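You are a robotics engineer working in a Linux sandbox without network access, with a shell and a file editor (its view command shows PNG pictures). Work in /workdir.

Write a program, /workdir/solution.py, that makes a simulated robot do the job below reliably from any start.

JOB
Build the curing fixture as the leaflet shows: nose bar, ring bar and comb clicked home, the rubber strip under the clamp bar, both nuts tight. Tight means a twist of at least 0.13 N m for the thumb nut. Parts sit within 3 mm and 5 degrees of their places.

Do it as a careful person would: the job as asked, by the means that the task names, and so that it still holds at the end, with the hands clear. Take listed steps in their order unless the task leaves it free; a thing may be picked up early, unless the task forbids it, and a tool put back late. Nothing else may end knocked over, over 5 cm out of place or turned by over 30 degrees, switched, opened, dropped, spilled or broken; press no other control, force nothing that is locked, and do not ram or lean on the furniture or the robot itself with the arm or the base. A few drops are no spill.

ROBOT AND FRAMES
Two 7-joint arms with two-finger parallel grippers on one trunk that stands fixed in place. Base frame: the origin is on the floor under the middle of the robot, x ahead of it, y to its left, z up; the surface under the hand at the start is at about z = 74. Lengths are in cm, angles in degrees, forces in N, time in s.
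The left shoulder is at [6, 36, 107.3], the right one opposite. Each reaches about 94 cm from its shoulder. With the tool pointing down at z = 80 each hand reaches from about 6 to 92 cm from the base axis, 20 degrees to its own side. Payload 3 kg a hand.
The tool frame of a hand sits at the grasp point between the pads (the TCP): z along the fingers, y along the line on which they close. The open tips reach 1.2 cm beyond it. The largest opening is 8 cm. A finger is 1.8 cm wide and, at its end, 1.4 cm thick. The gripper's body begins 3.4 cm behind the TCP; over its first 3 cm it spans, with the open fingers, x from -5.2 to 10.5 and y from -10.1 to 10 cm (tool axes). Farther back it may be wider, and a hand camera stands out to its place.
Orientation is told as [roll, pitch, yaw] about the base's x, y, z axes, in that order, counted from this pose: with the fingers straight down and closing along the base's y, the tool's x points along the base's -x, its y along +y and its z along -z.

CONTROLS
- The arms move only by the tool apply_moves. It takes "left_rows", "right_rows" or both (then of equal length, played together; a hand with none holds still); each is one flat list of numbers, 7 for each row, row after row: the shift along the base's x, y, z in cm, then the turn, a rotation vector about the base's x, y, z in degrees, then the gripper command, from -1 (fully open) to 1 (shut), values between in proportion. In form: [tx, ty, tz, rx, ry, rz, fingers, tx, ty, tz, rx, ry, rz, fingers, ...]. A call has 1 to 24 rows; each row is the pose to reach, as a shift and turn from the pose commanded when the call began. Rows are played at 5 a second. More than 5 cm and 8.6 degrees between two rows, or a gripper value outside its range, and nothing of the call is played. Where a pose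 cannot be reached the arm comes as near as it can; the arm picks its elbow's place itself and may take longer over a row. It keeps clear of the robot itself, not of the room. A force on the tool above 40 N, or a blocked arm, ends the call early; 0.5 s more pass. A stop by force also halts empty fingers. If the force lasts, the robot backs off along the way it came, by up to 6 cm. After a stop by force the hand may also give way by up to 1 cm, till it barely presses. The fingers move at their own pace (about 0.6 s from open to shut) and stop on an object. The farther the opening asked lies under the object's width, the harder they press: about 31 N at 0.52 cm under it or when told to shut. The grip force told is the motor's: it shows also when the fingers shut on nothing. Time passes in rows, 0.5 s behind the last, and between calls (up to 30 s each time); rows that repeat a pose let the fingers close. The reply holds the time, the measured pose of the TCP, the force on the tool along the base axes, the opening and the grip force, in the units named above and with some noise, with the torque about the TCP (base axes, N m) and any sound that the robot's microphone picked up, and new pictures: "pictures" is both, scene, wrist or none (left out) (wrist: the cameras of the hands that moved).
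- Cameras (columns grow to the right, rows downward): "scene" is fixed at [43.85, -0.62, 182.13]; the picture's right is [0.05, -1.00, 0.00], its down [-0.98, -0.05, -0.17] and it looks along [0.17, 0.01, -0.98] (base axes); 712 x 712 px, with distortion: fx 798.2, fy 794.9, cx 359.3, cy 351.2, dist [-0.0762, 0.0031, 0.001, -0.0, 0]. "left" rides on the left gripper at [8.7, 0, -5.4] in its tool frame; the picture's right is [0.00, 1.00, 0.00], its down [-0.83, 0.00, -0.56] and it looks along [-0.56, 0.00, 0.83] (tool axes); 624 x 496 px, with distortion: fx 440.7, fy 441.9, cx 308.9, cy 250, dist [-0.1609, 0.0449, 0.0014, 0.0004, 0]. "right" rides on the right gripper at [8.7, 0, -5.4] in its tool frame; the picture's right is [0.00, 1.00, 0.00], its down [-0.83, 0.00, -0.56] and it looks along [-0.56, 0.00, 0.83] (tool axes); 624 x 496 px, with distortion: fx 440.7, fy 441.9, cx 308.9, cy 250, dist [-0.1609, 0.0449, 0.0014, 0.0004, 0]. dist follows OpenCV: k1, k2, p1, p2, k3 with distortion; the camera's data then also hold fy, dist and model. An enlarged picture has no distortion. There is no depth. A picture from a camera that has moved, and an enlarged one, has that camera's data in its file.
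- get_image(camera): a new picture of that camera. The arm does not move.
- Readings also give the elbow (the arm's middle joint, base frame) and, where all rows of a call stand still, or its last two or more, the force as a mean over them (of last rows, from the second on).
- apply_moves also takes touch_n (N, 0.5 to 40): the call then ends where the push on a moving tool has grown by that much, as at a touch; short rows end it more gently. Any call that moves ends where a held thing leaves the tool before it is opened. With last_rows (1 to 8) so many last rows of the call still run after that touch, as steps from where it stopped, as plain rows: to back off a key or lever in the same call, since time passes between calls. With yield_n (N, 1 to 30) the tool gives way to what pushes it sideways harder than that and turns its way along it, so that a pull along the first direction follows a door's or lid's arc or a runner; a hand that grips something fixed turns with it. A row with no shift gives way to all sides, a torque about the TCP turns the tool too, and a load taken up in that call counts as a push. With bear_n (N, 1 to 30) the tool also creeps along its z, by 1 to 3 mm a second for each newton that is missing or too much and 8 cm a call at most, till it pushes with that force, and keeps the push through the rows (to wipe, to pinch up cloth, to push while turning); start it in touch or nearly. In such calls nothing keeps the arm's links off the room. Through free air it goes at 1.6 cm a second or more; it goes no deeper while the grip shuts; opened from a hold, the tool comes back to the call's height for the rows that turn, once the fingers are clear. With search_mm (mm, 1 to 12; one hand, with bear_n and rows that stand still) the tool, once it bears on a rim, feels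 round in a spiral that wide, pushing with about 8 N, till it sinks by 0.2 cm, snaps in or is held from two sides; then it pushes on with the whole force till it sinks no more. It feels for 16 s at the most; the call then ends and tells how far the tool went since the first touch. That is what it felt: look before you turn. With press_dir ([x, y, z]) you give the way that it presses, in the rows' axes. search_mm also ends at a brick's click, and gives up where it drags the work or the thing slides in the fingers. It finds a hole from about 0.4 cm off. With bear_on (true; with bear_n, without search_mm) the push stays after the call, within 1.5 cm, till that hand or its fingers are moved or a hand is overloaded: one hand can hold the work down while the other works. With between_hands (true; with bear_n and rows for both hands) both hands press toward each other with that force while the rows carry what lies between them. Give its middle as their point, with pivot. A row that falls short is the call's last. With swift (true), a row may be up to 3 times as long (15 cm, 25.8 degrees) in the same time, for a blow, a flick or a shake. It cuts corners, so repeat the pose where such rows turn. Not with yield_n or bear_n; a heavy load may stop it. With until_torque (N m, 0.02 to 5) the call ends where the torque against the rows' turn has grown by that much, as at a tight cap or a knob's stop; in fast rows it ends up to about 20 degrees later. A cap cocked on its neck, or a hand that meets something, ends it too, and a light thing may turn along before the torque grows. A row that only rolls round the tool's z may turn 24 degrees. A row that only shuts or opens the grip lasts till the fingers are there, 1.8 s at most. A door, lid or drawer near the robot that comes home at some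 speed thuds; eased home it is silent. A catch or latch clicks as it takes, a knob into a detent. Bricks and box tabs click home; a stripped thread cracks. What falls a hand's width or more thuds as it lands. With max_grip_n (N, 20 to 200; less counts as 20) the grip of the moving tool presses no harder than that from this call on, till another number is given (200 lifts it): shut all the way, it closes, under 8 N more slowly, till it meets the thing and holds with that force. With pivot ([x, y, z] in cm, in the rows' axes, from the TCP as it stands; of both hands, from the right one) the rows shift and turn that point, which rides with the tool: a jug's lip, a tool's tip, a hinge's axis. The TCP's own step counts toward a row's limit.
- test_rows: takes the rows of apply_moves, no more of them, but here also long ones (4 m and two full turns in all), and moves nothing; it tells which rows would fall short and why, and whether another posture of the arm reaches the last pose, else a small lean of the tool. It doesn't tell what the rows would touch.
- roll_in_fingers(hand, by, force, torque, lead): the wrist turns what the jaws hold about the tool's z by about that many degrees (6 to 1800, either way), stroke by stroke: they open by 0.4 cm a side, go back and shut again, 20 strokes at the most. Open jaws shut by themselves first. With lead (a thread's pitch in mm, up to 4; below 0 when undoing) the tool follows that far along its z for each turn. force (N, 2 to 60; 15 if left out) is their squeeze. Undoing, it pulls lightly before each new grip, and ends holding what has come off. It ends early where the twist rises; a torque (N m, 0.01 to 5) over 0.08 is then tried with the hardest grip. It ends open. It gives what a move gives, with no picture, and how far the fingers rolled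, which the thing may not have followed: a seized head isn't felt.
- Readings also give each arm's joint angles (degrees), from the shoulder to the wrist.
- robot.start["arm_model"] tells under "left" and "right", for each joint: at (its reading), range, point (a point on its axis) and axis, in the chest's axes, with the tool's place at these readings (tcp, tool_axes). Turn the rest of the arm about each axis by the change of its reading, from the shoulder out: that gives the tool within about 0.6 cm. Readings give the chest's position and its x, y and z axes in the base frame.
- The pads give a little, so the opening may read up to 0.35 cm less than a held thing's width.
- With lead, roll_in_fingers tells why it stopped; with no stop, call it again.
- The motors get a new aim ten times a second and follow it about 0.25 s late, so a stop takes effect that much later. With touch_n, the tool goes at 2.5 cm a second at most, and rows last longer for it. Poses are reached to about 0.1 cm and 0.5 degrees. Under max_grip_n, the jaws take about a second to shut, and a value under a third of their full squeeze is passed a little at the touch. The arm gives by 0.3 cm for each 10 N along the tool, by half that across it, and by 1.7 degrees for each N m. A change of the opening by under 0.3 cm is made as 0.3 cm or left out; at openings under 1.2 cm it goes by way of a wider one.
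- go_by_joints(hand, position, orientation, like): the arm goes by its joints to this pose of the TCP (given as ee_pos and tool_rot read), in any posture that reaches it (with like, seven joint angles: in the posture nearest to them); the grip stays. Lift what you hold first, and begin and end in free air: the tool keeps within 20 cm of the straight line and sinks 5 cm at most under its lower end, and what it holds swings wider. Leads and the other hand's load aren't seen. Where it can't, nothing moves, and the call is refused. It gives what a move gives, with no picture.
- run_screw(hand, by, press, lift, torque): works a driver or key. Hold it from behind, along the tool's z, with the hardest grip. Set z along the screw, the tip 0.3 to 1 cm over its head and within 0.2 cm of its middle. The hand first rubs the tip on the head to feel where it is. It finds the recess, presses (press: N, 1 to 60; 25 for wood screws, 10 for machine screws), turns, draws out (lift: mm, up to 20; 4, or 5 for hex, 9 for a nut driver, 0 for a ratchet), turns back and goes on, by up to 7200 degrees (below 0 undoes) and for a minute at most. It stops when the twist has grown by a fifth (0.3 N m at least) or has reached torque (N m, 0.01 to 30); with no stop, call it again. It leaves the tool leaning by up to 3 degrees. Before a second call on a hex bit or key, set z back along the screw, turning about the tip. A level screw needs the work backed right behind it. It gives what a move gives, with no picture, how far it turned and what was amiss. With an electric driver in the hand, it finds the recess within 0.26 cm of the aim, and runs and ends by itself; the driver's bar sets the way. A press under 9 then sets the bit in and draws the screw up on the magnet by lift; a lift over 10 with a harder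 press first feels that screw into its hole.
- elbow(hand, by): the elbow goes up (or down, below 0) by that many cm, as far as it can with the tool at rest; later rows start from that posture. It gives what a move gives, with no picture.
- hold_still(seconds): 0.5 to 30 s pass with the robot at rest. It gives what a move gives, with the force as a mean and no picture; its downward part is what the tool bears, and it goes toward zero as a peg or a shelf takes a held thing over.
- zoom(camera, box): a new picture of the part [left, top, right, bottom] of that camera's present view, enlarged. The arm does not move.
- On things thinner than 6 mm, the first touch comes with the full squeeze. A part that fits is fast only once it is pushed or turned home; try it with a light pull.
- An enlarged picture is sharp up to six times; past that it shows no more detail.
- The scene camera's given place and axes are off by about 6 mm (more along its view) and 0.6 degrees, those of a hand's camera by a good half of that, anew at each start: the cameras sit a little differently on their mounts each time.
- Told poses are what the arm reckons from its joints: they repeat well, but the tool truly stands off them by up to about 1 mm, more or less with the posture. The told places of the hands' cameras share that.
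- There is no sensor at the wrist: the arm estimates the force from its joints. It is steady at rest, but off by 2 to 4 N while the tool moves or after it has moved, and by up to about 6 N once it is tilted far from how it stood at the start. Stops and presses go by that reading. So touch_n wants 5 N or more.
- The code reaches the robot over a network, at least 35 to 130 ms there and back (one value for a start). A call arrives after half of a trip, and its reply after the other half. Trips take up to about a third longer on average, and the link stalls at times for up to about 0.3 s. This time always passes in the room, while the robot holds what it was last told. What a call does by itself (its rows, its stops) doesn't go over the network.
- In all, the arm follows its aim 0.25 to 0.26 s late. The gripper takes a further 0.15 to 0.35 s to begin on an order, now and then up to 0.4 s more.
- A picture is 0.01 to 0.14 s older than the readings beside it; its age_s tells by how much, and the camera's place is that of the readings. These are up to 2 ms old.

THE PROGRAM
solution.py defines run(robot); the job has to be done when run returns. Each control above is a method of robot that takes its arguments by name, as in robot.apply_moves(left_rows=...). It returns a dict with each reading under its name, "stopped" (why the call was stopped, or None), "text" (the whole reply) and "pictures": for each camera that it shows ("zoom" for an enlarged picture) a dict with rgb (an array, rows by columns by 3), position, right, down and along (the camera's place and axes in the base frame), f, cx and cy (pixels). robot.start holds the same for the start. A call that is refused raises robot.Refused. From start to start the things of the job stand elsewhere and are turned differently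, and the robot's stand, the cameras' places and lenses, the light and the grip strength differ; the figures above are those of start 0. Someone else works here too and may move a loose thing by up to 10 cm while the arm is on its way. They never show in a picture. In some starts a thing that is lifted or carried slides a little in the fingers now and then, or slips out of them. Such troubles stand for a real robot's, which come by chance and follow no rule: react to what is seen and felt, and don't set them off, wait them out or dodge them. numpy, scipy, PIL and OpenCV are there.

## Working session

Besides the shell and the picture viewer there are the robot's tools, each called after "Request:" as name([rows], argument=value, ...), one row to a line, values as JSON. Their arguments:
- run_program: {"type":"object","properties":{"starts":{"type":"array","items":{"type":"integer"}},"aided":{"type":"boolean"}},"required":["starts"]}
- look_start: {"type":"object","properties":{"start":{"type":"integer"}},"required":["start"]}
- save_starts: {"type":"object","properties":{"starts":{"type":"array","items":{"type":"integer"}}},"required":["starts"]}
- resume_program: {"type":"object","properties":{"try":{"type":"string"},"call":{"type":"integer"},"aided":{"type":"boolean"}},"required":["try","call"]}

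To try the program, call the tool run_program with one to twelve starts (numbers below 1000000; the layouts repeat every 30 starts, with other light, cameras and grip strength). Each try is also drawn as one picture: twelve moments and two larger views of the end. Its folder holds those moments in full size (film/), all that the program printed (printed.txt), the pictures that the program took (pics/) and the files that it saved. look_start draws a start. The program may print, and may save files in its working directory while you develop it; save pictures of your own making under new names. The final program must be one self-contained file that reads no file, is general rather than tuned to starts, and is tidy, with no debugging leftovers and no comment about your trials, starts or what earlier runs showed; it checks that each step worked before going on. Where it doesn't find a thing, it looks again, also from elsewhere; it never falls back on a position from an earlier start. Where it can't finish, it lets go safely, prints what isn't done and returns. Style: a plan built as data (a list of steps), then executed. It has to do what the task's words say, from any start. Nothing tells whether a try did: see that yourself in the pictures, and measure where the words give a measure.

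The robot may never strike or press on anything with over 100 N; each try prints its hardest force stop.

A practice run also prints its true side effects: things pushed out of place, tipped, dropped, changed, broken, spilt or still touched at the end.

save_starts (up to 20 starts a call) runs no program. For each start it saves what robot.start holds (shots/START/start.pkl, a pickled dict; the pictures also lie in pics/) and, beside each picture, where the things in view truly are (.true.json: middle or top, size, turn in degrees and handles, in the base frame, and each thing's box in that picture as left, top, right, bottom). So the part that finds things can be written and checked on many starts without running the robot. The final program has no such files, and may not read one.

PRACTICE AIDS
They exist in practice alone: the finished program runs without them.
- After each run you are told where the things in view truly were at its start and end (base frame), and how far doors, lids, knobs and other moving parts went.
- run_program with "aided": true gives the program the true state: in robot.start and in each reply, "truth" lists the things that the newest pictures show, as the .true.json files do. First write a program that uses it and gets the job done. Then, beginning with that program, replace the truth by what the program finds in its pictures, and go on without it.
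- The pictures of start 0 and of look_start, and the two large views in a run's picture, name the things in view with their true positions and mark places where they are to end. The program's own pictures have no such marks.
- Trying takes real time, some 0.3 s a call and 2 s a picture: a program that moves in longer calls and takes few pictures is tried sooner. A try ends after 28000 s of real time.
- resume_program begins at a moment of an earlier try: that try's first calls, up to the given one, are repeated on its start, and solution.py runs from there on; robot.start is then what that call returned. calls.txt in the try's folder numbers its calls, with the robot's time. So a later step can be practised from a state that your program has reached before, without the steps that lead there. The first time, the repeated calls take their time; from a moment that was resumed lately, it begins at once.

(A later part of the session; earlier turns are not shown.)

```bash
cd /workdir; ls; ls src w; wc -l src/*.py; ls runs | tail -12; sed -n 1,80p runs/034_start138/log.txt
```

```text
__pycache__
old
pics
runs
shots
solution.py
src
src_v1_backup
start0
w
src:
a_geom.py
b_shapes.py
c_vision.py
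d_bench.py
e_arms.py
f_place.py
g_handle.py
h_job.py

w:
a.png
b.png
ba0.py
build.sh
c1.py
c2.py
chaos.py
col.py
dbg.py
dev.py
ed.py
exp1.py
exp2.py
exp3.py
exp4.py
exp5.py
exp6.py
exp7.py
exp8.py
exp9.py
exp_common.py
exp_res.py
fitdbg.py
geo1.py
geo2.py
geo2b.py
lay.py
lib.py
lib0.py
m0.png
m12.png
m18.png
m20.py
m6.png
maps.py
mont.py
only_survey.py
plan_mc.py
probe.py
resume_t.py
shape0.py
show.py
state.py
t.py
t_find.py
tr.py
tv.py
x_lean.py
x_twist.py
  104 src/a_geom.py
  235 src/b_shapes.py
  210 src/c_vision.py
  315 src/d_bench.py
  278 src/e_arms.py
  141 src/f_place.py
  371 src/g_handle.py
  282 src/h_job.py
 1936 total
033_start101
033_start110
033_start61
033_start73
033_start77
033_start85
034_start126
034_start131
034_start133
034_start138
034_start144
034_start147
find the plate and the parts
  [0s #0] look_over 50 22
  [5s #4] note thumb nut 0 1.00 (43.80,18.27,74.70 h-180.0) True
  [5s #5] note nose bar 0 0.96 (46.30,0.71,74.45 h77.7) True
  [5s #6] note rubber strip 0 0.99 (60.23,28.33,74.40 h125.9) True
  [5s #7] note ring bar 0 0.97 (63.44,18.44,74.45 h19.2) True
  [5s #7] look_over 78 30
  [11s #11] note clamp bar 0 0.99 (75.43,26.24,74.40 h157.4) True
  [11s #11] look_over 78 8
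  [14s #13] look_over 50 0
  [21s #17] note plate 0 0.83 (59.24,4.36,76.70 h61.5) True
  [21s #18] note comb 90 0.94 (55.06,-12.91,74.55 h18.5) True
  [21s #18] look_over 50 -24
  [27s #21] note thumb nut 0 0.90 (62.48,-17.77,74.70 h90.0) True
  [27s #21] look_over 78 -34
  [29s #23] look_over 78 -10
  [32s #25] step ended 
stand the plate where both hands reach it
  [32s #25] site (56.60,0.00,76.70 h0.0) []
  [32s #25] approach plate  left [  0.    -1.4    1.35   0.    -0.   180.  ] open 3.16 -43 55.2
  [40s #28] sight plate 0 0.87 (59.28,5.00,76.70 h61.9) moved [0.58 0.27 0.43] o001
  [48s #34] apply_moves left {} pos [60.58, 4.34, 78.06] F [0.7, 0.1, 1.3] w 1.68   stopped in row 1 (left hand): the force on the tool passed its limit at 40 N (the readings
  the left arm was stopped: stopped in row 1 (left hand): the force on the tool passed its limit at 40 N (the readings are from after the stop); the commanded pose is now the measured one
  [56s #38] look_over 59 5
  [59s #40] look_over 64 -14
  [66s #44] note plate 0 0.99 (59.03,4.51,76.70 h61.6) True
  [66s #44] site (56.60,0.00,76.70 h0.0) []
  [66s #44] approach plate  right [-0.   -1.4   1.35 -0.   -0.    0.  ] open 3.16 -20 59.1
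  [71s #46] sight plate 0 0.93 (59.44,4.50,76.70 h61.6) moved [ 0.18 -0.36 -0.03] o002
  [78s #53] take right plate w 1.68 pose [ 0.09  1.49 -1.39  0.    0.   -0.01] seen-pose [ 0.01 -0.   -0.03  0.06  0.15 -0.04] False [0.48] roll 0 stripes 0.0
  [79s #54] put_down right plate (56.51,-1.49,78.09 h-180.0)
  [82s #55] apply_moves right {} pos [56.43, -1.46, 80.61] F [0.2, -0.8, -1.6] w 0.0   stopped in row 11 (right hand): the held thing left the tool; the commanded pose is now th
  the plate slipped out of the right hand
  [82s #55] note plate 0 0.00 (56.53,0.03,76.70 h-0.3) False
  [87s #57] look_over 57 0
  [91s #59] look_over 64 -14
  [97s #63] note plate 0 0.91 (56.58,-0.22,76.70 h2.5) True
  [97s #63] site (56.60,0.00,76.70 h0.0) []
  [97s #63] step ended 
check the left camera against the plate
  [118s #73] mount left [ 0.25 -0.06  0.57 -0.09 -0.04  0.52] (56.79,0.21,76.70 h2.3)
  [118s #73] step ended 
check the right camera against the plate
  [143s #84] mount right [ 0.39  0.02 -0.05 -0.19 -0.27 -0.56] (56.78,0.08,76.70 h3.0)
  [143s #84] step ended 
lay the nose bar on its pins
  [143s #84] approach nose bar  right [ 0.  0.  1. -0. -0.  0.] open 3.4 -10 47.1
  [149s #86] sight nose bar 0 1.00 (46.15,1.16,74.45 h77.9) moved [0.41 0.24 0.29] o003
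  [156s #93] take right nose bar w 1.89 pose [-0.04  0.05 -1.03  0.    0.   -0.96] seen-pose [ 0.    0.   -0.01 -0.09  0.1   0.  ] True [0.79] roll 0 stripes 1.0
  [162s #98] load nose bar True [0.75, 0.72] corr [-0.07 -0.05  0.01 -0.04 -0.05  0.89] o004
  [162s #98] sight plate 0 0.98 (56.83,0.11,76.70 h2.9) moved [ 0.05  0.02 -0.09] o005
  [164s #101] load nose bar True [0.74, 0.75] corr [ 0.   -0.02 -0.01  0.    0.01 -0.06] o006
  [164s #101] sight plate 0 0.97 (56.93,0.05,76.70 h2.9) moved [ 0.16 -0.09 -0.03] o007
  [167s #104] lower right (56.71,4.91,78.45 h-177.0) mouth 0.53
  [169s #105] apply_moves right {'bear_n': 10} pos [56.63, 4.99, 78.96] F [-5.1, -4.0, 11.1] w 1.86   
  [171s #106] apply_moves right {'bear_n': 10} pos [56.64, 4.99, 78.96] F [-4.1, -3.3, 8.9] w 1.86   
  [182s #107] apply_moves right {'bear_n': 10, 'search_mm': 3} pos [56.2, 5.43, 78.49] F [0.5, -1.9, 0.5] w 1.86   stopped in row 3 (right hand): it sank and bears again, or is held from two sides; the com
  [182s #107] lowered to [ 0.48  0.54 -0.04 -0.3  -0.3  -1.98]
  [184s #109] note nose bar 0 0.00 (56.11,5.40,77.46 h4.9) False
  [186s #112] sight plate 0 0.92 (56.73,0.48,76.70 h5.2) moved [-0.1   0.39  2.29] o008
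  [186s #112] seat nose bar foot 0.191 [0.99]
  [186s #112] step ended 
click the nose bar home
  [192s #114] UNWOUND right [12.6, -2.8, -13.7, 126.6, -0.7, 56.1, -0.8]
  [196s #117] sight plate 0 0.92 (56.56,0.61,76.70 h4.5) moved [-0.08  0.1  -0.68] o009
  [204s #125] apply_moves left {} pos [56.26, 5.48, 78.89] F [-7.0, 4.2, 27.8] w 0.0  snap 
  [204s #125] bear_down left 33.0 27.8 [-0.1   0.09 -0.03] [22.3, 33.7, 8.5, 117.8, -10.0, 28.8, 42.7] 29
  [205s #126] step ended 
lay the ring bar on its pins
  [205s #126] approach ring bar  left [ 0.    0.    1.25  0.   -0.    0.  ] open 2.62 81 52.4
  [208s #128] sight ring bar 0 0.92 (63.10,18.69,74.45 h18.7) moved [-0.23  0.35 -0.5 ] o010
  [216s #135] take left ring bar w 1.08 pose [ 0.05  0.06 -1.32 -0.    0.   -0.38] seen-pose [ 0.02 -0.   -0.02  0.03 -0.17 -0.01] True [0.95] roll 0 stripes 1.0
  [220s #140] load ring bar True [0.96, 0.94] corr [ 0.04 -0.03  0.02  0.01 -0.08  0.05] o011
  [220s #140] sight plate 0 1.00 (56.60,0.60,76.70 h4.6) moved [ 0.05 -0.01  0.08] o012
  [222s #143] load ring bar True [0.96, 0.94] corr [-0.06 -0.   -0.04  0.04 -0.02 -0.02] o013
  [222s #143] sight plate 0 0.99 (56.44,0.61,76.70 h4.6) moved [-0.15  0.03  0.07] o014
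  [223s #144] lower left (56.36,2.17,78.63 h-175.2) mouth 0.53
  [225s #145] apply_moves left {'bear_n': 10} pos [56.41, 2.15, 78.61] F [-2.1, 1.5, 8.2] w 1.08   
  [225s #145] lowered to [-0.04 -0.02  0.02 -0.11 -0.09  0.04]
  [227s #147] note ring bar 0 0.00 (56.35,2.23,77.49 h4.5) False
```

```bash
cd /workdir; cat src/a_geom.py src/b_shapes.py
```

```text
"""Builds the curing fixture of the leaflet with two arms and their hand cameras."""
import itertools
from dataclasses import dataclass, field, replace

import cv2
import numpy as np
from scipy import ndimage
from scipy.optimize import least_squares
from scipy.spatial.transform import Rotation


class Trouble(Exception):
    """Something did not turn out as the step expected."""


# ---------------------------------------------------------------- poses (4 x 4, cm, degrees)


def shift(x=0.0, y=0.0, z=0.0):
    pose = np.eye(4)
    pose[:3, 3] = x, y, z
    return pose


def turn(x=0.0, y=0.0, z=0.0):
    """The pose that turns by this rotation vector."""
    pose = np.eye(4)
    pose[:3, :3] = cv2.Rodrigues(np.radians([x, y, z]).astype(float))[0]
    return pose


def nudge(six):
    """The pose made of a shift (first three numbers) and a rotation vector (last three)."""
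    return shift(*six[:3]) @ turn(*six[3:])


def inverse(pose):
    back = np.eye(4)
    back[:3, :3] = pose[:3, :3].T
    back[:3, 3] = -pose[:3, :3].T @ pose[:3, 3]
    return back


def carry(pose, points):
    return np.asarray(points, float) @ pose[:3, :3].T + pose[:3, 3]


def rotation_vector(pose):
    return Rotation.from_matrix(pose[:3, :3]).as_rotvec(degrees=True)


def offset(a, b):
    """The six numbers that nudge pose a onto pose b."""
    step = inverse(a) @ b
    return np.r_[step[:3, 3], rotation_vector(step)]


def difference(a, b):
    """Distance and angle between two poses."""
    six = offset(a, b)
    return np.linalg.norm(six[:3]), np.linalg.norm(six[3:])


def apart(a, b):
    """Distance between two poses, seen from above."""
    return np.linalg.norm((a - b)[:2, 3])


def heading(pose):
    """Direction of the pose's x axis, seen from above."""
    return np.degrees(np.arctan2(pose[1, 0], pose[0, 0]))


def at_height(pose, z):
    return shift(z=z - pose[2, 3]) @ pose


def level(pose, z):
    return shift(pose[0, 3], pose[1, 3], z) @ turn(z=heading(pose))


def unit(vectors):
    vectors = np.asarray(vectors, float)
    return vectors / np.maximum(np.linalg.norm(vectors, axis=-1, keepdims=True), 1e-9)


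def wrap(angle, period=360.0):
    return (angle + period / 2) % period - period / 2


def corners(pose, half):
    return carry(pose, np.array(list(itertools.product((-1, 1), repeat=3))) * half)


def box_points(low, high, step):
    """Points all over the surface of a box."""
    axes = [np.linspace(a, b, 1 + int(np.ceil((b - a) / step))) for a, b in zip(low, high)]
    points = np.array(list(itertools.product(*axes)))
    return points[(np.isclose(points, low) | np.isclose(points, high)).any(1)]


DOWN = turn(y=180)      # the tool with its fingers straight down and closing along y


# ---------------------------------------------------------------- the kit, as the leaflet draws it

BENCH = 74.0            # height of the bench top
PLATE_HEIGHT = 2.7      # of the plate's face over the bench
STUD_HEIGHT = 2.44      # over the plate's face, like the next two
PIN_HEIGHT = 0.73
POCKET_HEIGHT = 0.62
POCKET_WIDTH = 1.76
POCKET_Y = -1.4
THREAD_PITCH = 0.08
GREY = (0.18, 0.09, 0.35)   # a colour: log of red over green, of blue over green and of brightness, less the bench's


class Shape:
    """Edge points to look for in pictures, and boxes that hide what lies behind them."""

    def __init__(self):
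        self.points, self.tangents = np.zeros((0, 3)), np.zeros((0, 3))
        self.radii = np.zeros(0)        # not 0 on a rod, whose edge lies this far to the side
        self.solids = []

    def add(self, points, tangents, radius=0.0):
        self.points = np.vstack([self.points, points])
        self.tangents = np.vstack([self.tangents, unit(np.broadcast_to(tangents, np.shape(points)))])
        self.radii = np.r_[self.radii, np.full(len(points), radius)]

    def line(self, a, b, radius=0.0, step=0.2):
        a, b = np.array(a, float), np.array(b, float)
        count = max(1, round(np.linalg.norm(b - a) / step))
        self.add(a + np.outer((np.arange(count) + 0.5) / count, b - a), b - a, radius)

    def rectangle(self, half_x, low_y, high_y, z):
        for x in (-half_x, half_x):
            self.line((x, low_y, z), (x, high_y, z), step=0.12)
        for y in (low_y, high_y):
            self.line((-half_x, y, z), (half_x, y, z))

    def circle(self, x, y, z, radius, count):
        angle = np.linspace(0, 2 * np.pi, count, endpoint=False)
        c, s = np.cos(angle), np.sin(angle)
        self.add(np.c_[x + radius * c, y + radius * s, np.full(count, z)], np.c_[-s, c, np.zeros(count)])

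    def rod(self, x, y, low, high, radius):
        for side in (-radius, radius):
            self.line((x, y, low), (x, y, high), side, step=0.12)

    def solid(self, low, high):
        self.solids.append((shift(*np.add(low, high) / 2), np.subtract(high, low) / 2))

    def placed_solids(self, pose, grow=0.0):
        return [(pose @ place, half + grow) for place, half in self.solids]

    def joined(self, other, pose):
        """A new shape: this one with the other one added at the pose."""
        shape = Shape()
        shape.points = np.vstack([self.points, carry(pose, other.points)])
        shape.tangents = np.vstack([self.tangents, other.tangents @ pose[:3, :3].T])
        shape.radii = np.r_[self.radii, other.radii]
        shape.solids = self.solids + other.placed_solids(pose)
        return shape


def plate_shape():
    """Origin in the middle of the face; x along the bars, y toward the nose bar's pins."""
    shape = Shape()
    for z in (0, -0.7):
        shape.line((-5.0, -6.19, z), (5.0, -6.19, z))
        shape.line((-4.4, 6.19, z), (4.4, 6.19, z))
        for s in (-1, 1):
            shape.line((5.49 * s, -5.7, z), (5.49 * s, -0.1, z))
            shape.line((5.49 * s, 0, z), (4.89 * s, 1.2, z))
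            shape.line((4.89 * s, 1.3, z), (4.89 * s, 5.7, z))
    for s in (-1, 1):
        for x, y in ((4.0, 4.8), (2.7, 1.6)):
            shape.rod(s * x, y, 0.08, 0.5, 0.25)
            shape.circle(s * x, y, PIN_HEIGHT, 0.155, 10)
            shape.solid((s * x - 0.12, y - 0.12, 0), (s * x + 0.12, y + 0.12, PIN_HEIGHT))
        shape.rod(4.2 * s, -4.7, 0.1, STUD_HEIGHT - 0.3, 0.255)
        shape.circle(4.2 * s, -4.7, STUD_HEIGHT, 0.15, 10)
        shape.solid((4.2 * s - 0.15, -4.85, 0), (4.2 * s + 0.15, -4.55, STUD_HEIGHT))
    front, back = POCKET_Y - POCKET_WIDTH / 2, POCKET_Y + POCKET_WIDTH / 2
    for z in (0, POCKET_HEIGHT):
        shape.rectangle(4.63, front, back, z)
    shape.solid((-5.49, -6.19, -0.7), (5.49, 0, 0))
    shape.solid((-4.89, -6.19, -0.7), (4.89, 6.19, 0))
    for s in (-1, 1):
        shape.solid((-4.63, POCKET_Y + 0.78 * s - 0.1, 0), (4.63, POCKET_Y + 0.78 * s + 0.1, POCKET_HEIGHT))
        shape.solid((4.53 * s - 0.1, front, 0), (4.53 * s + 0.1, back, POCKET_HEIGHT))
    return shape


def bar_shape(size, hole_x, hole_radius):
    half = np.array(size) / 2 - 0.01
    shape = Shape()
    for z in (-half[2], half[2]):
        shape.rectangle(half[0], -half[1], half[1], z)
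        for s in (-1, 1):
            shape.circle(s * hole_x, 0, z, hole_radius, 20)
    for sx, sy in itertools.product((-1, 1), repeat=2):
        shape.line(half * (sx, sy, -1), half * (sx, sy, 1), step=0.15)
    shape.solid(-half, half)
    return shape


def comb_shape():
    """Teeth along +z."""
    shape = Shape()
    for s in (-1, 1):
        shape.line((-4.2, 0.52 * s, -0.87), (4.2, 0.52 * s, -0.87))
        for x, z in ((4.27, -0.87), (4.3, 0.4)):
            shape.line((x * s, -0.45, z), (x * s, 0.45, z), step=0.12)
        for x in (-4.3, 4.3):
            shape.line((x, 0.54 * s, -0.8), (x, 0.54 * s, 0.4), step=0.12)
    for x in np.arange(-8, 9) * 0.526:
        for s in (-1, 1):
            shape.line((x + 0.085 * s, -0.45, 0.88), (x + 0.085 * s, 0.45, 0.88), step=0.45)
            for y in (-0.54, 0.54):
                shape.line((x + 0.1 * s, y, 0.45), (x + 0.1 * s, y, 0.8))
    shape.solid((-4.3, -0.54, -0.87), (4.3, 0.54, 0.87))
    return shape


def nut_shape():
    """Its thread along z."""
    shape = Shape()
    for z in (-0.7, 0.7):
        shape.circle(0, 0, z, 0.277, 24)
    shape.circle(0, 0, 0.7, 0.92, 48)
    shape.rod(0, 0, -0.5, 0.5, 0.94)
    shape.solid((-0.64, -0.64, -0.7), (0.64, 0.64, 0.7))
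    return shape


@dataclass(eq=False)
class Kind:
    """A kind of part: origin in its middle, x along it, z up when it is built in."""
    name: str
    size: tuple
    shape: Shape
    colour: tuple
    rolls: tuple            # the turns about x in which it can lie and look different
    grip_height: float      # of the finger tips over its foot
    striped: bool = False   # on its upper face
    count: int = 1


def bar(name, size, hole_x, colour, grip_height=0.25, striped=False):
    return Kind(name, size, bar_shape(size, hole_x, 0.29), colour, (0, 90), grip_height, striped)


NOSE_BAR = bar("nose bar", (9.3, 2.0, 0.9), 4.0, GREY, striped=True)
RING_BAR = bar("ring bar", (8.04, 1.22, 0.9), 2.7, (0.33, -0.61, 0.0), 0.5, striped=True)
STRIP = bar("rubber strip", (10.4, 1.62, 0.8), 4.2, (0.68, -0.31, 0.0))
CLAMP_BAR = bar("clamp bar", (10.4, 1.6, 0.8), 4.2, (-0.17, 0.54, -0.16))
COMB = Kind("comb", (8.6, 1.1, 1.8), comb_shape(), GREY, (0, 90, -90, 180), 0.85)
NUT = Kind("thumb nut", (1.88, 1.88, 1.4), nut_shape(), GREY, (0, 90), 0.55, count=2)
PLATE = Kind("plate", (11.0, 12.4, 2 * PLATE_HEIGHT), plate_shape(), (0.38, 0.14, -0.3), (0,), PLATE_HEIGHT + 0.15)
KINDS = (PLATE, NOSE_BAR, RING_BAR, COMB, STRIP, CLAMP_BAR, NUT)


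@dataclass(eq=False)
class Thing:
    """A part somewhere; it lies rolled about the x axis of its pose."""
    kind: Kind
    pose: np.ndarray
    roll: int = 0
    score: float = 0.0      # how well a picture bore it out
    mounted: list = field(default_factory=list)     # of the plate: the seats that have their parts
    sure: bool = True       # False where it may have moved since it was seen
    fallen: bool = False    # found by its colour alone, and perhaps askew on other things
    in_view: tuple = ()     # of a load: its pose in the camera's frame, and how the camera saw it at that pose

    @property
    def size(self):
        return np.abs(turn(x=self.roll)[:3, :3]) @ self.kind.size

    @property
    def round(self):
        return self.kind is NUT and self.roll % 180 == 0

    @property
    def on_rim(self):
        return self.kind is NUT and not self.round

    @property
    def width(self):
        """Where the fingers take it; they take the plate by the comb's pocket."""
        across = level(self.pose, 0)[:3, 1] @ self.pose[:3, :3]
        return {PLATE: POCKET_WIDTH, NUT: NUT.size[0]}.get(self.kind, np.abs(across) @ self.size)

    @property
    def resting_height(self):
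        return BENCH + self.size[2] / 2

    @property
    def shape(self):
        shape = Shape().joined(self.kind.shape, turn(x=self.roll))
        for seat in self.mounted:
            shape = shape.joined(seat.kind.shape, seat.pose(seat.foot))
        return shape

    def pieces(self):
        """The boxes that it takes up, each (colour, pose, half size)."""
        if self.kind is not PLATE:
            return [(self.kind.colour, self.pose, self.size / 2)]
        own = [(PLATE.colour if half[1] > 2 else GREY, pose, half if half.max() > 2 or half[1] > 0.5 else np.r_[0.26, 0.26, half[2]])
               for pose, half in PLATE.shape.placed_solids(self.pose)]
        return own + [(seat.kind.colour, self.pose @ seat.pose(seat.foot), np.divide(seat.kind.size, 2))
                      for seat in self.mounted]


@dataclass(frozen=True)
class Seat:
    """A part's place on the plate."""
    kind: Kind
    x: float
    y: float
    foot: float     # height of the part's foot over the plate's face when it is home
    laid: float     # the same when it has only been laid on
    mouth: float    # height of the pins, studs or pocket that take it
    drop: float = 0.0   # it is let go this much higher, where the fingers have room to open

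    def pose(self, foot):
        return shift(self.x, self.y, foot + self.kind.size[2] / 2)


NOSE_SEAT = Seat(NOSE_BAR, 0, 4.8, 0.07, 0.2, PIN_HEIGHT)
RING_SEAT = Seat(RING_BAR, 0, 1.6, 0.07, 0.2, PIN_HEIGHT, drop=0.33)
COMB_SEAT = Seat(COMB, 0, POCKET_Y, 0.07, 0.2, POCKET_HEIGHT)
STRIP_SEAT = Seat(STRIP, 0, -4.7, 0.0, 0.0, STUD_HEIGHT)
CLAMP_SEAT = Seat(CLAMP_BAR, 0, -4.7, 0.8, 0.8, STUD_HEIGHT)
NUT_SEATS = [Seat(NUT, x, -4.7, 1.66, 2.12, STUD_HEIGHT) for x in (-4.2, 4.2)]
CLICK_SEATS = [NOSE_SEAT, RING_SEAT, COMB_SEAT]
```

```bash
cd /workdir; cat src/c_vision.py src/d_bench.py | head -330
```

```text
# ---------------------------------------------------------------- pictures and edge fitting


class View:
    """A picture with its camera; `mount` corrects the told place of the camera."""

    def __init__(self, picture, mount, fingers=()):
        self.fingers = list(fingers)    # solids that stand in the view
        self.rgb = np.asarray(picture["rgb"])
        self.told = shift(*picture["position"])
        axes = np.array([picture["right"], picture["down"], picture["along"]], float).T
        self.told[:3, :3] = Rotation.from_matrix(axes).as_matrix()
        self.pose = self.told @ mount
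        self.focal = np.array([picture["f"], picture.get("fy", picture["f"])], float)
        self.centre = np.array([picture["cx"], picture["cy"]], float)
        self.dist = np.array(picture.get("dist", np.zeros(5)), float)
        self.size = np.array(self.rgb.shape[1::-1])
        self._smooth = {}

    def pixels(self, local):
        """Pixels of points given in the camera's frame."""
        depth = np.maximum(local[..., 2], 1e-3)
        x, y = local[..., 0] / depth, local[..., 1] / depth
        if self.dist.any():
            k1, k2, p1, p2, k3 = self.dist
            r2 = np.minimum(x * x + y * y, 1.5)
            gain = 1 + r2 * (k1 + r2 * (k2 + r2 * k3))
            x, y = (x * gain + 2 * p1 * x * y + p2 * (r2 + 2 * x * x),
                    y * gain + p1 * (r2 + 2 * y * y) + 2 * p2 * x * y)
        return np.stack([x, y], -1) * self.focal + self.centre

    def project(self, points):
        return self.pixels(carry(inverse(self.pose), points))

    def inside(self, pixels, margin=0):
        return np.all((pixels >= margin) & (pixels <= self.size - 1 - margin), axis=-1)

    def smooth(self, blur):
        """Log brightness and two colour ratios: a shadow changes little but the first."""
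        blur = round(max(blur, 0.8) * 4) / 4
        if blur not in self._smooth:
            r, g, b = np.moveaxis(np.log(cv2.GaussianBlur(self.rgb.astype(np.float32), (0, 0), blur) + 30), -1, 0)
            self._smooth[blur] = np.dstack([(r + g + b) / 3, 2.5 * (r - g), 1.2 * (b - (r + g) / 2)])
        return self._smooth[blur]

    def colours(self):
        """Log of red over green, of blue over green and of brightness."""
        r, g, b = np.moveaxis(np.log(cv2.GaussianBlur(self.rgb.astype(np.float32), (0, 0), 1.2) + 12), -1, 0)
        return np.dstack([r - g, b - g, (r + g + b) / 3])

    def depths(self, solids):
        """For each pixel of an enlarged picture, the depth at which it meets the first of the solids."""
        pixels = np.indices(self.size).T.reshape(-1, 2)
        ways = np.c_[(pixels - self.centre) / self.focal, np.ones(len(pixels))] @ self.pose[:3, :3].T
        return np.minimum(first_hits(self.pose[:3, 3], ways, solids), 1000).reshape(self.size[::-1]).astype(np.float32)


def sample(image, pixels):
    flat = pixels.reshape(-1, 2).astype(np.float32)
    count = len(flat)
    flat = np.vstack([flat, np.zeros((-count % 1024, 2), np.float32)]).reshape(-1, 1024, 2)
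    values = cv2.remap(image, flat, None, cv2.INTER_LINEAR, borderMode=cv2.BORDER_REPLICATE)
    return values.reshape(-1, *image.shape[2:])[:count].reshape(*pixels.shape[:-1], *image.shape[2:])


def first_hits(eye, ways, solids):
    """After how many lengths each way from the eye meets the first of the solids, each (pose, half size)."""
    hits = np.full(len(ways), np.inf)
    for pose, half in solids:
        start, way = carry(inverse(pose), eye)[:, None], pose[:3, :3].T @ ways.T
        way[np.abs(way) < 1e-9] = 1e-9
        a, b = (-half[:, None] - start) / way, (half[:, None] - start) / way
        near, far = np.minimum(a, b).max(0), np.maximum(a, b).min(0)
        hits = np.where((near < far) & (far > 0), np.minimum(hits, near), hits)
    return hits


def hidden(eye, points, solids):
    return first_hits(eye, points - eye, solids) < 1


def visible_edges(view, shape, pose, blockers=()):
    """Edge points that the view should show, with their tangents, in the shape's frame."""
    eye = carry(inverse(pose), view.pose[:3, 3])
    points = shape.points + shape.radii[:, None] * unit(np.cross(shape.tangents, eye - shape.points))
    keep = view.inside(view.project(carry(pose, points)), 4) & (carry(inverse(view.pose) @ pose, points)[:, 2] > 1)
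    keep &= np.abs(np.sum(unit(points - eye) * shape.tangents, 1)) < 0.96
    keep &= ~hidden(eye, points, shape.placed_solids(np.eye(4), -0.03))
    keep &= ~hidden(view.pose[:3, 3], carry(pose, points), view.fingers + list(blockers))
    return points[keep], shape.tangents[keep]


def edge_normals(view, local, local_tangents):
    pixels = view.pixels(local)
    along = unit(view.pixels(local + 0.01 * local_tangents) - pixels)
    return pixels, np.stack([-along[..., 1], along[..., 0]], -1)


@dataclass
class Matches:
    """Edge points of a shape and the picture's edges that were found beside them."""
    view: View
    points: np.ndarray
    normals: np.ndarray
    targets: np.ndarray
    found: np.ndarray
    scale: np.ndarray       # pixels a cm

    def misses(self, pose, camera=None):
        """How far, in cm, each point lies from its edge."""
        local = carry(inverse(self.view.pose if camera is None else camera) @ pose, self.points)
        return (np.sum(self.view.pixels(local) * self.normals, 1) - self.targets) / self.scale


def match_edges(view, shape, pose, reach, blockers=()):
    """Looks across each visible edge point, up to `reach` cm, for the picture's edge."""
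    points, tangents = visible_edges(view, shape, pose, blockers)
    if not len(points):
        return None
    to_camera = inverse(view.pose) @ pose
    local = carry(to_camera, points)
    pixels, normals = edge_normals(view, local, tangents @ to_camera[:3, :3].T)
    scale = view.focal[0] / local[:, 2]
    blur = max(1.0, 0.015 * np.median(scale))
    span = np.maximum(reach * scale, 2.0)
    steps = np.arange(-np.ceil(span.max()) - 2, np.ceil(span.max()) + 3)
    along = normals[:, ::-1] * [1, -1]
    lines = pixels[:, None] + steps[:, None] * normals[:, None]
    profile = sum(sample(view.smooth(blur), lines + k * blur * along[:, None]) for k in (-2, -1, 0, 1, 2)) / 5
    slope = np.linalg.norm(profile[:, 2:] - profile[:, :-2], axis=2) * blur
    left, mid, right = slope[:, :-2], slope[:, 1:-1], slope[:, 2:]
    offset = steps[2:-2] + 0.5 * (left - right) / np.minimum(left - 2 * mid + right, -1e-9)
    peak = (mid >= left) & (mid > right) & (mid > 0.045) & (np.abs(steps[2:-2]) <= span[:, None])
    worth = np.where(peak, np.sqrt(mid) * np.exp(-np.minimum((offset / span[:, None]) ** 2, 9)), 0)
    best = worth.argmax(1)
    rows = np.arange(len(points))
    found = worth[rows, best] > 0
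    targets = np.sum(pixels * normals, 1) + np.where(found, offset[rows, best], 0)
    return Matches(view, points, normals, targets, found, scale)


def adjust(match, misses, spread, start=None, reaches=(0.25, 0.15, 0.08, 0.05)):
    """Robust least squares over parameters whose prior spread is given (0 keeps one fixed).

    match(x, reach) gives a list of Matches; misses(x, matches) their misses in cm.
    """
    spread = np.asarray(spread, float)
    free = np.flatnonzero(spread)
    x = np.zeros(len(spread)) if start is None else np.array(start, float)
    for reach in reaches:
        matches = match(x, reach)
        found = np.concatenate([m.found for m in matches] + [np.zeros(0, bool)])
        if found.sum() < 8:
            break
        for _ in range(4):
            miss = misses(x, matches)
            slopes = np.stack([(misses(x + 1e-3 * np.eye(len(x))[i], matches) - miss) / 1e-3 for i in free], 1)
            weight = found / (1 + (miss / (0.3 * reach)) ** 2) ** 2 / 0.04 ** 2
            normal = slopes.T @ (slopes * weight[:, None]) + np.diag(spread[free] ** -2.0)
            x[free] -= np.linalg.solve(normal, slopes.T @ (weight * miss) + x[free] / spread[free] ** 2)
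    return x


def fit_pose(views, shape, pose, spread, blockers=(), reaches=(0.25, 0.15, 0.08, 0.05)):
    """Moves the shape, about its own axes, onto the edges in the views."""
    def match(x, reach):
        return [m for v in views if (m := match_edges(v, shape, pose @ nudge(x), reach, blockers))]

    def misses(x, matches):
        moved = pose @ nudge(x)
        return np.concatenate([m.misses(moved) for m in matches])

    return pose @ nudge(adjust(match, misses, spread, reaches=reaches))


def support(views, shape, pose, blockers=(), within=0.045):
    """The share of the visible edge points that lie on an edge of the pictures."""
    hits = [m.found & (np.abs(m.misses(pose)) < np.maximum(within, 1.4 / m.scale))
            for v in views if (m := match_edges(v, shape, pose, within, blockers))]
    hits = np.concatenate(hits + [np.zeros(0, bool)])
    return hits.sum() / max(len(hits), 20)


def search_pose(view, shape, pose, nudges, grain, blockers=()):
    """Of the nudged poses, the one whose edges meet the most contrast within about `grain` cm."""
    points, tangents = visible_edges(view, shape, pose, blockers)
    if len(points) < 8:
        return pose
    every = max(1, len(points) // 160)
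    points, tangents = points[::every], tangents[::every]
    to_camera = inverse(view.pose) @ pose
    blur = max(1.0, 0.6 * grain * view.focal[0] / np.median(carry(to_camera, points)[:, 2]))
    image = view.smooth(blur)
    nudges = np.asarray(nudges, float)
    scores = []
    for batch in np.array_split(nudges, 1 + len(nudges) // 1000):
        axes = to_camera[:3, :3] @ Rotation.from_rotvec(batch[:, 3:], degrees=True).as_matrix()
        local = points @ axes.transpose(0, 2, 1) + carry(to_camera, batch[:, :3])[:, None]
        pixels, normals = edge_normals(view, local, tangents @ axes.transpose(0, 2, 1))
        step = np.linalg.norm(sample(image, pixels + blur * normals) - sample(image, pixels - blur * normals), axis=2)
        scores.append(np.mean(step / (step + 0.2) * view.inside(pixels), 1))
    return pose @ nudge(nudges[np.concatenate(scores).argmax()])


def grid(x=(0, 1), y=(0, 1), z=(0, 1), roll=(0, 1), pitch=(0, 1), yaw=(0, 1)):
    """All nudges within each (range, step)."""
    axes = [np.arange(-round(span / step), round(span / step) + 1) * step for span, step in (x, y, z, roll, pitch, yaw)]
    return np.array(list(itertools.product(*axes)))


# ---------------------------------------------------------------- the bench, as a map

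CELL = 0.2
MAP_CORNER = np.array([22.0, -66.0])
MAP_SIZE = (420, 660)
GROUND = np.dstack([MAP_CORNER + CELL * np.moveaxis(np.indices(MAP_SIZE), 0, -1), np.full(MAP_SIZE, BENCH + 0.4)])
LEAFLET_SLOPE, LEAFLET_HEIGHT = 2.75, 28.0  # it is a tent that leans away from the robot
CLUTTER_HEIGHT = 6.5                        # taken for all other things that are no part of the job


def cells(points):
    """Row and column of the map under each point."""
    index = np.rint((np.asarray(points)[..., :2] - MAP_CORNER) / CELL).astype(int)
    return tuple(np.moveaxis(np.clip(index, 0, np.subtract(MAP_SIZE, 1)), -1, 0))


def distance_to(mask):
    return CELL * cv2.distanceTransform((~mask).astype(np.uint8), cv2.DIST_L2, cv2.DIST_MASK_PRECISE)


def grown(mask, radius):
    return distance_to(mask) <= radius + CELL / 4


def thicker_than(mask, width):
    return grown(~grown(~mask, width / 2), width / 2)


def widened(heights, margin):
    size = 2 * round(margin / CELL) + 1
    return cv2.dilate(heights.astype(np.float32), cv2.getStructuringElement(cv2.MORPH_ELLIPSE, (size, size)))


def footprint(pose, half):
    mask = np.zeros(MAP_SIZE, np.uint8)
    outline = cv2.convexHull(np.int32(np.c_[cells(corners(pose, half))[::-1]]))
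    return cv2.fillConvexPoly(mask, outline, 1).astype(bool)


def stacked(heights, things, margin=0.45):
    """The heights with these things on them, each with a margin round it."""
    heights = heights.copy()
    for thing in things:
        for _, pose, half in thing.pieces():
            mask = footprint(pose, half + [margin, margin, 0])
            heights[mask] = np.maximum(heights[mask], corners(pose, half)[:, 2].max())
    return heights


def patches(mask):
    labels, count = ndimage.label(mask)
    return (labels == k for k in range(1, count + 1))


def shows_stripes(view, size, pose):
    """Whether the brightness ripples along the middle of a bar's upper face."""
    along = np.arange(-2.0, 2.0, 0.02)
    points = carry(pose, np.c_[along, 0 * along, 0 * along + size[2] / 2])
    brightness = sample(view.smooth(1), view.project(points))[:, 0]
    return np.median(np.abs(brightness - ndimage.uniform_filter1d(brightness, 25))) > 0.02


def fit_plate(view, plate, span):
    """The plate's pose in a view whose camera may be a centimetre off its told place."""
    shape, pose = plate.shape, plate.pose
    pose = search_pose(view, shape, pose, grid(x=(span, 0.3), y=(span, 0.3), z=(1.2, 0.6), yaw=(6, 3)), 0.3)
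    pose = search_pose(view, shape, pose, grid(x=(0.6, 0.12), y=(0.6, 0.12), z=(0.75, 0.25), yaw=(2, 1)), 0.12)
    return fit_pose([view], shape, pose, [1, 1, 1, 0.5, 0.5, 3])


def fit_resting(view, thing, span, blockers=()):
    """Where a thing that rests on the bench lies, within `span` of its pose, and how well the view bears that out."""
    shape, swing = thing.shape, 0 if thing.round else 3

    def starts():
        rough = search_pose(view, shape, thing.pose, grid(x=(span, 0.15), y=(span, 0.15), yaw=(2 * swing, 2)), 0.12, blockers)
        yield rough
        if thing.kind is PLATE:
            yield fit_plate(view, thing, span)
        else:       # teeth and stripes let a fit catch beside the true place
            yield from (rough @ shift(along) for along in (0.25, -0.25, 0.5, -0.5))

    score, pose = -1.0, None
    for start in starts():
        fit = fit_pose([view], shape, start, [1, 1, 0.3, 0.2, 0.2, swing], blockers)
        score, pose = max((score, pose), (support([view], shape, fit, blockers), fit), key=lambda pair: pair[0])
        if score > (0.75 if thing.kind is PLATE else 0.92):
            break
    if thing.on_rim or thing.roll == 180:       # these show so few edges that they fit much else
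        score -= 0.15
    if thing.kind is COMB and shows_stripes(view, thing.size, pose) != (thing.roll == 0):
        score -= 0.3
    sight = (pose - view.pose)[:3, 3]
    rested = shift(*sight * (thing.resting_height - pose[2, 3]) / sight[2]) @ pose
    return level(rested, thing.resting_height), score


def fit_mount(views, seen, plate):
    """The plate's pose and the camera's correction that make all views agree; `seen` is the plate in each."""
    shape = plate.shape

    def placed(x):
        return plate.pose @ shift(x[0], x[1]) @ turn(z=x[2])

    def disagreement(x):
        return np.concatenate([offset(placed(x), view.told @ nudge(x[3:]) @ pose) * [1, 1, 0.5, 0.1, 0.1, 0.3]
                               for view, pose in zip(views, seen)] + [0.03 * x[3:]])

    def match(x, reach):
        for view in views:
            view.pose = view.told @ nudge(x[3:])
        return [m for view in views if (m := match_edges(view, shape, placed(x), reach))]

    def misses(x, matches):
        return np.concatenate([m.misses(placed(x), m.view.told @ nudge(x[3:])) for m in matches])

    rough = least_squares(disagreement, np.zeros(9))
    if np.abs(rough.fun).max() > 0.4:
        raise Trouble("the views of the plate do not agree")
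    x = adjust(match, misses, [5, 5, 5, 0.6, 0.6, 0.6, 0.4, 0.4, 0.4], rough.x, (0.15, 0.08, 0.05))
```

```bash
cd /workdir; cat src/c_vision.py src/d_bench.py | tail -n +331
```

```text
    return placed(x), nudge(x[3:])


def guesses(view, points, tint, kinds, mounted):
    """The things whose size and tint, counted from grey, would make this patch of the map."""
    middle, sides, angle = cv2.minAreaRect(points.astype(np.float32))
    angle += 90 * (sides[1] > sides[0])
    eye = view.pose[:3, 3]
    for kind, roll in ((kind, roll) for kind in kinds for roll in kind.rolls):
        thing = Thing(kind, np.eye(4), roll)
        scale = (eye[2] - thing.resting_height) / (eye[2] - GROUND[0, 0, 2])
        excess = np.sort(sides) * scale - np.sort(thing.size[:2])
        own = np.subtract(kind.colour, GREY)[:2]
        strength = np.clip(tint @ own / max(own @ own, 1e-6), 0.1, 1.6)
        off_colour = 0 if kind is PLATE else np.linalg.norm(tint - strength * own)
        if excess.min() < -0.8 or excess.max() > 1.0 + 0.6 * thing.size[2] or off_colour > 0.22:
            continue
        x, y = eye[:2] + (middle - eye[:2]) * scale
        for extra in (0, 90, 180, 270) if kind is PLATE else (0, 90) if kind is NUT and roll else (0,):
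            pose = shift(x, y, thing.resting_height) @ turn(z=angle + extra)
            yield Thing(kind, pose, roll, -off_colour / 2, mounted if kind is PLATE else [])


def identify(view, candidates):
    """The candidate that an enlarged view bears out best, if any is."""
    for thing in candidates:
        thing.pose, score = fit_resting(view, thing, 1.2 if thing.kind is PLATE else 0.75)
        thing.score += score
    return max((thing for thing in candidates if thing.score > 0.5), key=lambda thing: thing.score, default=None)


def colour_votes(view, kind, known, points, ground):
    """For each point, from -1 to 1: whether the view shows the kind's colour there; 0 where known things are in the way.

    `ground` is points of the bare bench, whose colour the others are counted from.
    """
    colours, pixels = view.colours(), view.project(ground)
    colours -= np.median(sample(colours, pixels[view.inside(pixels)]), 0)
    distances = {colour: np.linalg.norm((colours - colour) * (1, 1, 0.2), axis=2)
                 for colour in {(0, 0, 0), *(each.colour for each in KINDS)}}
    own = distances.pop(kind.colour)
    votes = np.clip((np.min(list(distances.values()), 0) - own) / 0.06, -1, 1).astype(np.float32)
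    pieces = [piece for thing in known for piece in thing.pieces()]
    depths = view.depths([(pose, half) for _, pose, half in pieces] + [(pose, half + 0.4) for pose, half in view.fingers])
    alike = view.depths([(pose, half + 0.1) for colour, pose, half in pieces if colour == kind.colour])
    votes[(votes > 0) & (alike < depths)] = 0
    local = carry(inverse(view.pose), points)
    pixels = view.pixels(local)
    return sample(votes, pixels) * (view.inside(pixels) & (local[..., 2] < sample(depths, pixels) + 0.1))


def fit_votes(kind, votes, corner, heights):
    """The part that best fills the cubes that were voted for, lying any way on what is under it."""
    half = np.divide(kind.size, 2) - 0.05
    points = box_points(-half, half, 0.4 if kind is NUT else 0.6)
    if kind is NUT:
        points[:, :2] *= half[0] / np.maximum(np.linalg.norm(points[:, :2], axis=1, keepdims=True), half[0])

    def scores(trials):
        axes = Rotation.from_euler("xyz", trials[:, 3:], degrees=True).as_matrix()
        placed = points @ axes.transpose(0, 2, 1) + trials[:, None, :3]
        index = np.clip(np.rint((placed - corner) / CELL).astype(int), 0, np.subtract(votes.shape, 1))
        hover = np.min(placed[..., 2] - heights[cells(placed)], 1)
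        return votes[tuple(np.moveaxis(index, -1, 0))].mean(1) - 0.25 * np.maximum(0, hover - 0.1)

    random = np.random.default_rng(0)
    seeds = np.argsort(ndimage.uniform_filter(votes, 4), axis=None)[-3000:]
    middles = corner + CELL * np.c_[np.unravel_index(random.choice(seeds, 15000), votes.shape)]
    tilt = 0 if kind is NUT else 1
    trials = np.c_[middles, random.uniform(-90, 90, 15000), random.normal(0, 15 * tilt, 15000), random.uniform(0, 180, 15000)]
    for spread in np.geomspace(1, 0.08, 14):
        best = trials[np.argsort(scores(trials))[-60:]]
        steps = random.normal(0, spread * np.array([0.5, 0.5, 0.3, 25, 5 * tilt, 6 if tilt else 25]), (3000, 6))
        trials = np.vstack([best, np.repeat(best, 50, 0) + steps])
    x, y, z, roll, pitch, yaw = best[-1]
    pose = shift(x, y, z) @ turn(z=yaw) @ turn(y=pitch) @ turn(x=wrap(roll, 90))
    return Thing(kind, pose, round(roll / 90) % 2 * 90, scores(best[-1:])[0], fallen=True)


class Bench:
    """Where the top was seen bare, and which things of the job lie on it."""

    def __init__(self):
        self.seen = np.zeros(MAP_SIZE, bool)
        self.bare = np.zeros(MAP_SIZE, bool)
        self.own_tint = {}      # of the top, by camera
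        self.plate = None
        self.mounted = []       # the seats that have their parts
        self.parts = []         # the loose ones

    def study(self, view, camera, enlarge):
        """Takes in a wide view; enlarge(points) gives a closer picture of what is not known yet."""
        pixels = view.project(GROUND)
        seen = view.inside(pixels, 3)
        seen[seen] = ~hidden(view.pose[:3, 3], GROUND[seen], [(pose, half + 0.8) for pose, half in view.fingers])
        tint = sample(view.colours(), pixels)[..., :2]
        if camera not in self.own_tint:
            self.own_tint[camera] = np.median(tint[seen & (np.abs(GROUND[..., 0] - 54) < 18)], 0)
        tint -= self.own_tint[camera]
        covered = ndimage.binary_fill_holes(seen & (np.linalg.norm(tint, axis=2) > 0.09))
        self.seen |= seen
        self.bare |= seen & ~covered
        gone = seen & ~grown(covered, 0.8)
        self.parts = [part for part in self.parts if not gone[cells(part.pose[:3, 3])]]

        large = thicker_than(covered, 4.4)
        small = thicker_than(covered & ~grown(large, 0.2), 0.6)
        rim = grown(~seen, 0.4)
        for mask, kinds in ((large, KINDS[:1]), (small, KINDS[1:])):
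            for patch in patches(mask):
                if patch.sum() < 30 or (patch & rim).any() or (mask is small and self.plate_hides(view, GROUND[patch])):
                    continue
                colour = np.median(tint[patch], 0) - GREY[:2]
                candidates = list(guesses(view, GROUND[patch][:, :2], colour, kinds, self.mounted))
                if candidates and not any(map(self.knows, candidates)):
                    thing = identify(enlarge(corners(candidates[0].pose, candidates[0].size / 2 + 2)), candidates)
                    if thing:
                        self.note(thing)

    def plate_hides(self, view, points):
        """Whether what the view shows at these points is a piece of the plate or of what is built onto it."""
        pieces = self.plate.pieces() if self.plate and self.plate.sure else []
        return hidden(view.pose[:3, 3], points, [(pose, half + 0.3) for _, pose, half in pieces]).mean() > 0.5

    def trace(self, views, kind, x, y):
        """Takes in enlarged views from several sides, to find a part that lies on or against other things."""
        corner = np.array([x - 13, y - 13, BENCH - 2 * CELL])
        cubes = corner + CELL * np.moveaxis(np.indices((131, 131, 45)), 0, -1)
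        known = [thing for thing in self.things() if thing.sure]
        ground = cubes[:, :, 2][self.bare[cells(cubes[:, :, 2])]]
        foreign = thicker_than(~self.bare, 4.0)
        votes = np.zeros(cubes.shape[:3])
        for view in views:
            eye, vote = view.pose[:3, 3], colour_votes(view, kind, known, cubes, ground)
            behind = eye + (cubes - eye) * (eye[2] - BENCH) / (eye[2] - cubes[..., 2:])
            votes += np.where(grown(foreign, 1.0)[cells(behind)], np.minimum(vote, 0), vote) / len(views)
        votes[foreign[cells(cubes[:, :, 2])]] = -1
        votes[[0, -1]] = votes[:, [0, -1]] = votes[..., [0, 1, -1]] = -1
        thing = fit_votes(kind, votes, corner, stacked(np.full(MAP_SIZE, BENCH), known, 0))
        if thing.score > 0.2:
            self.note(thing)

    def knows(self, thing):
        return any(known.kind is thing.kind and known.sure and apart(known.pose, thing.pose) < 1.2
                   and (thing.kind is NUT or abs(wrap(heading(known.pose) - heading(thing.pose), 180)) < 8)
                   for known in self.things())

    def note(self, thing):
        if thing.kind is PLATE:
            self.plate = thing
        else:
            self.parts = [part for part in self.parts if apart(part.pose, thing.pose) > 1.5] + [thing]
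            for surplus in sorted(self.of_kind(thing.kind), key=lambda part: part.sure)[:-thing.kind.count]:
                self.parts.remove(surplus)
        if thing.sure and not thing.fallen:
            self.bare |= footprint(thing.pose, thing.size / 2 + (2.5 if thing.kind is PLATE else 1.2))

    def remove(self, thing):
        if thing is self.plate:
            self.plate = None
        else:
            self.parts.remove(thing)

    def things(self):
        return self.parts + ([self.plate] if self.plate else [])

    def others(self, thing):
        return [each for each in self.things() if each is not thing]

    def of_kind(self, kind):
        return [thing for thing in self.things() if thing.kind is kind]

    def surroundings(self):
        """How high all that is no part of the job stands over each cell, with a margin round it."""
        past_edge = np.maximum.accumulate(self.bare, axis=0) | (GROUND[..., 0] > 48)
        other = thicker_than(self.seen & ~self.bare, 1.0) & past_edge & (GROUND[..., 0] > 40)
        large = thicker_than(other, 7.5) & (GROUND[..., 0] > 68)
        large = ndimage.binary_propagation(large, mask=other & grown(large, 6.0))
        depth = CELL * np.cumsum(np.maximum.accumulate(large, axis=0), axis=0)
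        height = np.where(depth > 0, np.minimum(LEAFLET_SLOPE * depth, LEAFLET_HEIGHT), CLUTTER_HEIGHT * other)
        return BENCH + widened(height, 1.4)

    def heights(self):
        return stacked(self.surroundings(), self.things())

    def unsafe(self):
        """The cells that are not known to be bench top."""
        return thicker_than(~self.bare, 1.0)

    def room(self, things):
        """How far each cell lies from these things and all else but bare bench, and how far from what is tall."""
        heights = stacked(self.surroundings(), things)
        return distance_to(self.unsafe() | (heights > BENCH + 0.1)), distance_to(heights > BENCH + CLUTTER_HEIGHT + 0.5)
```

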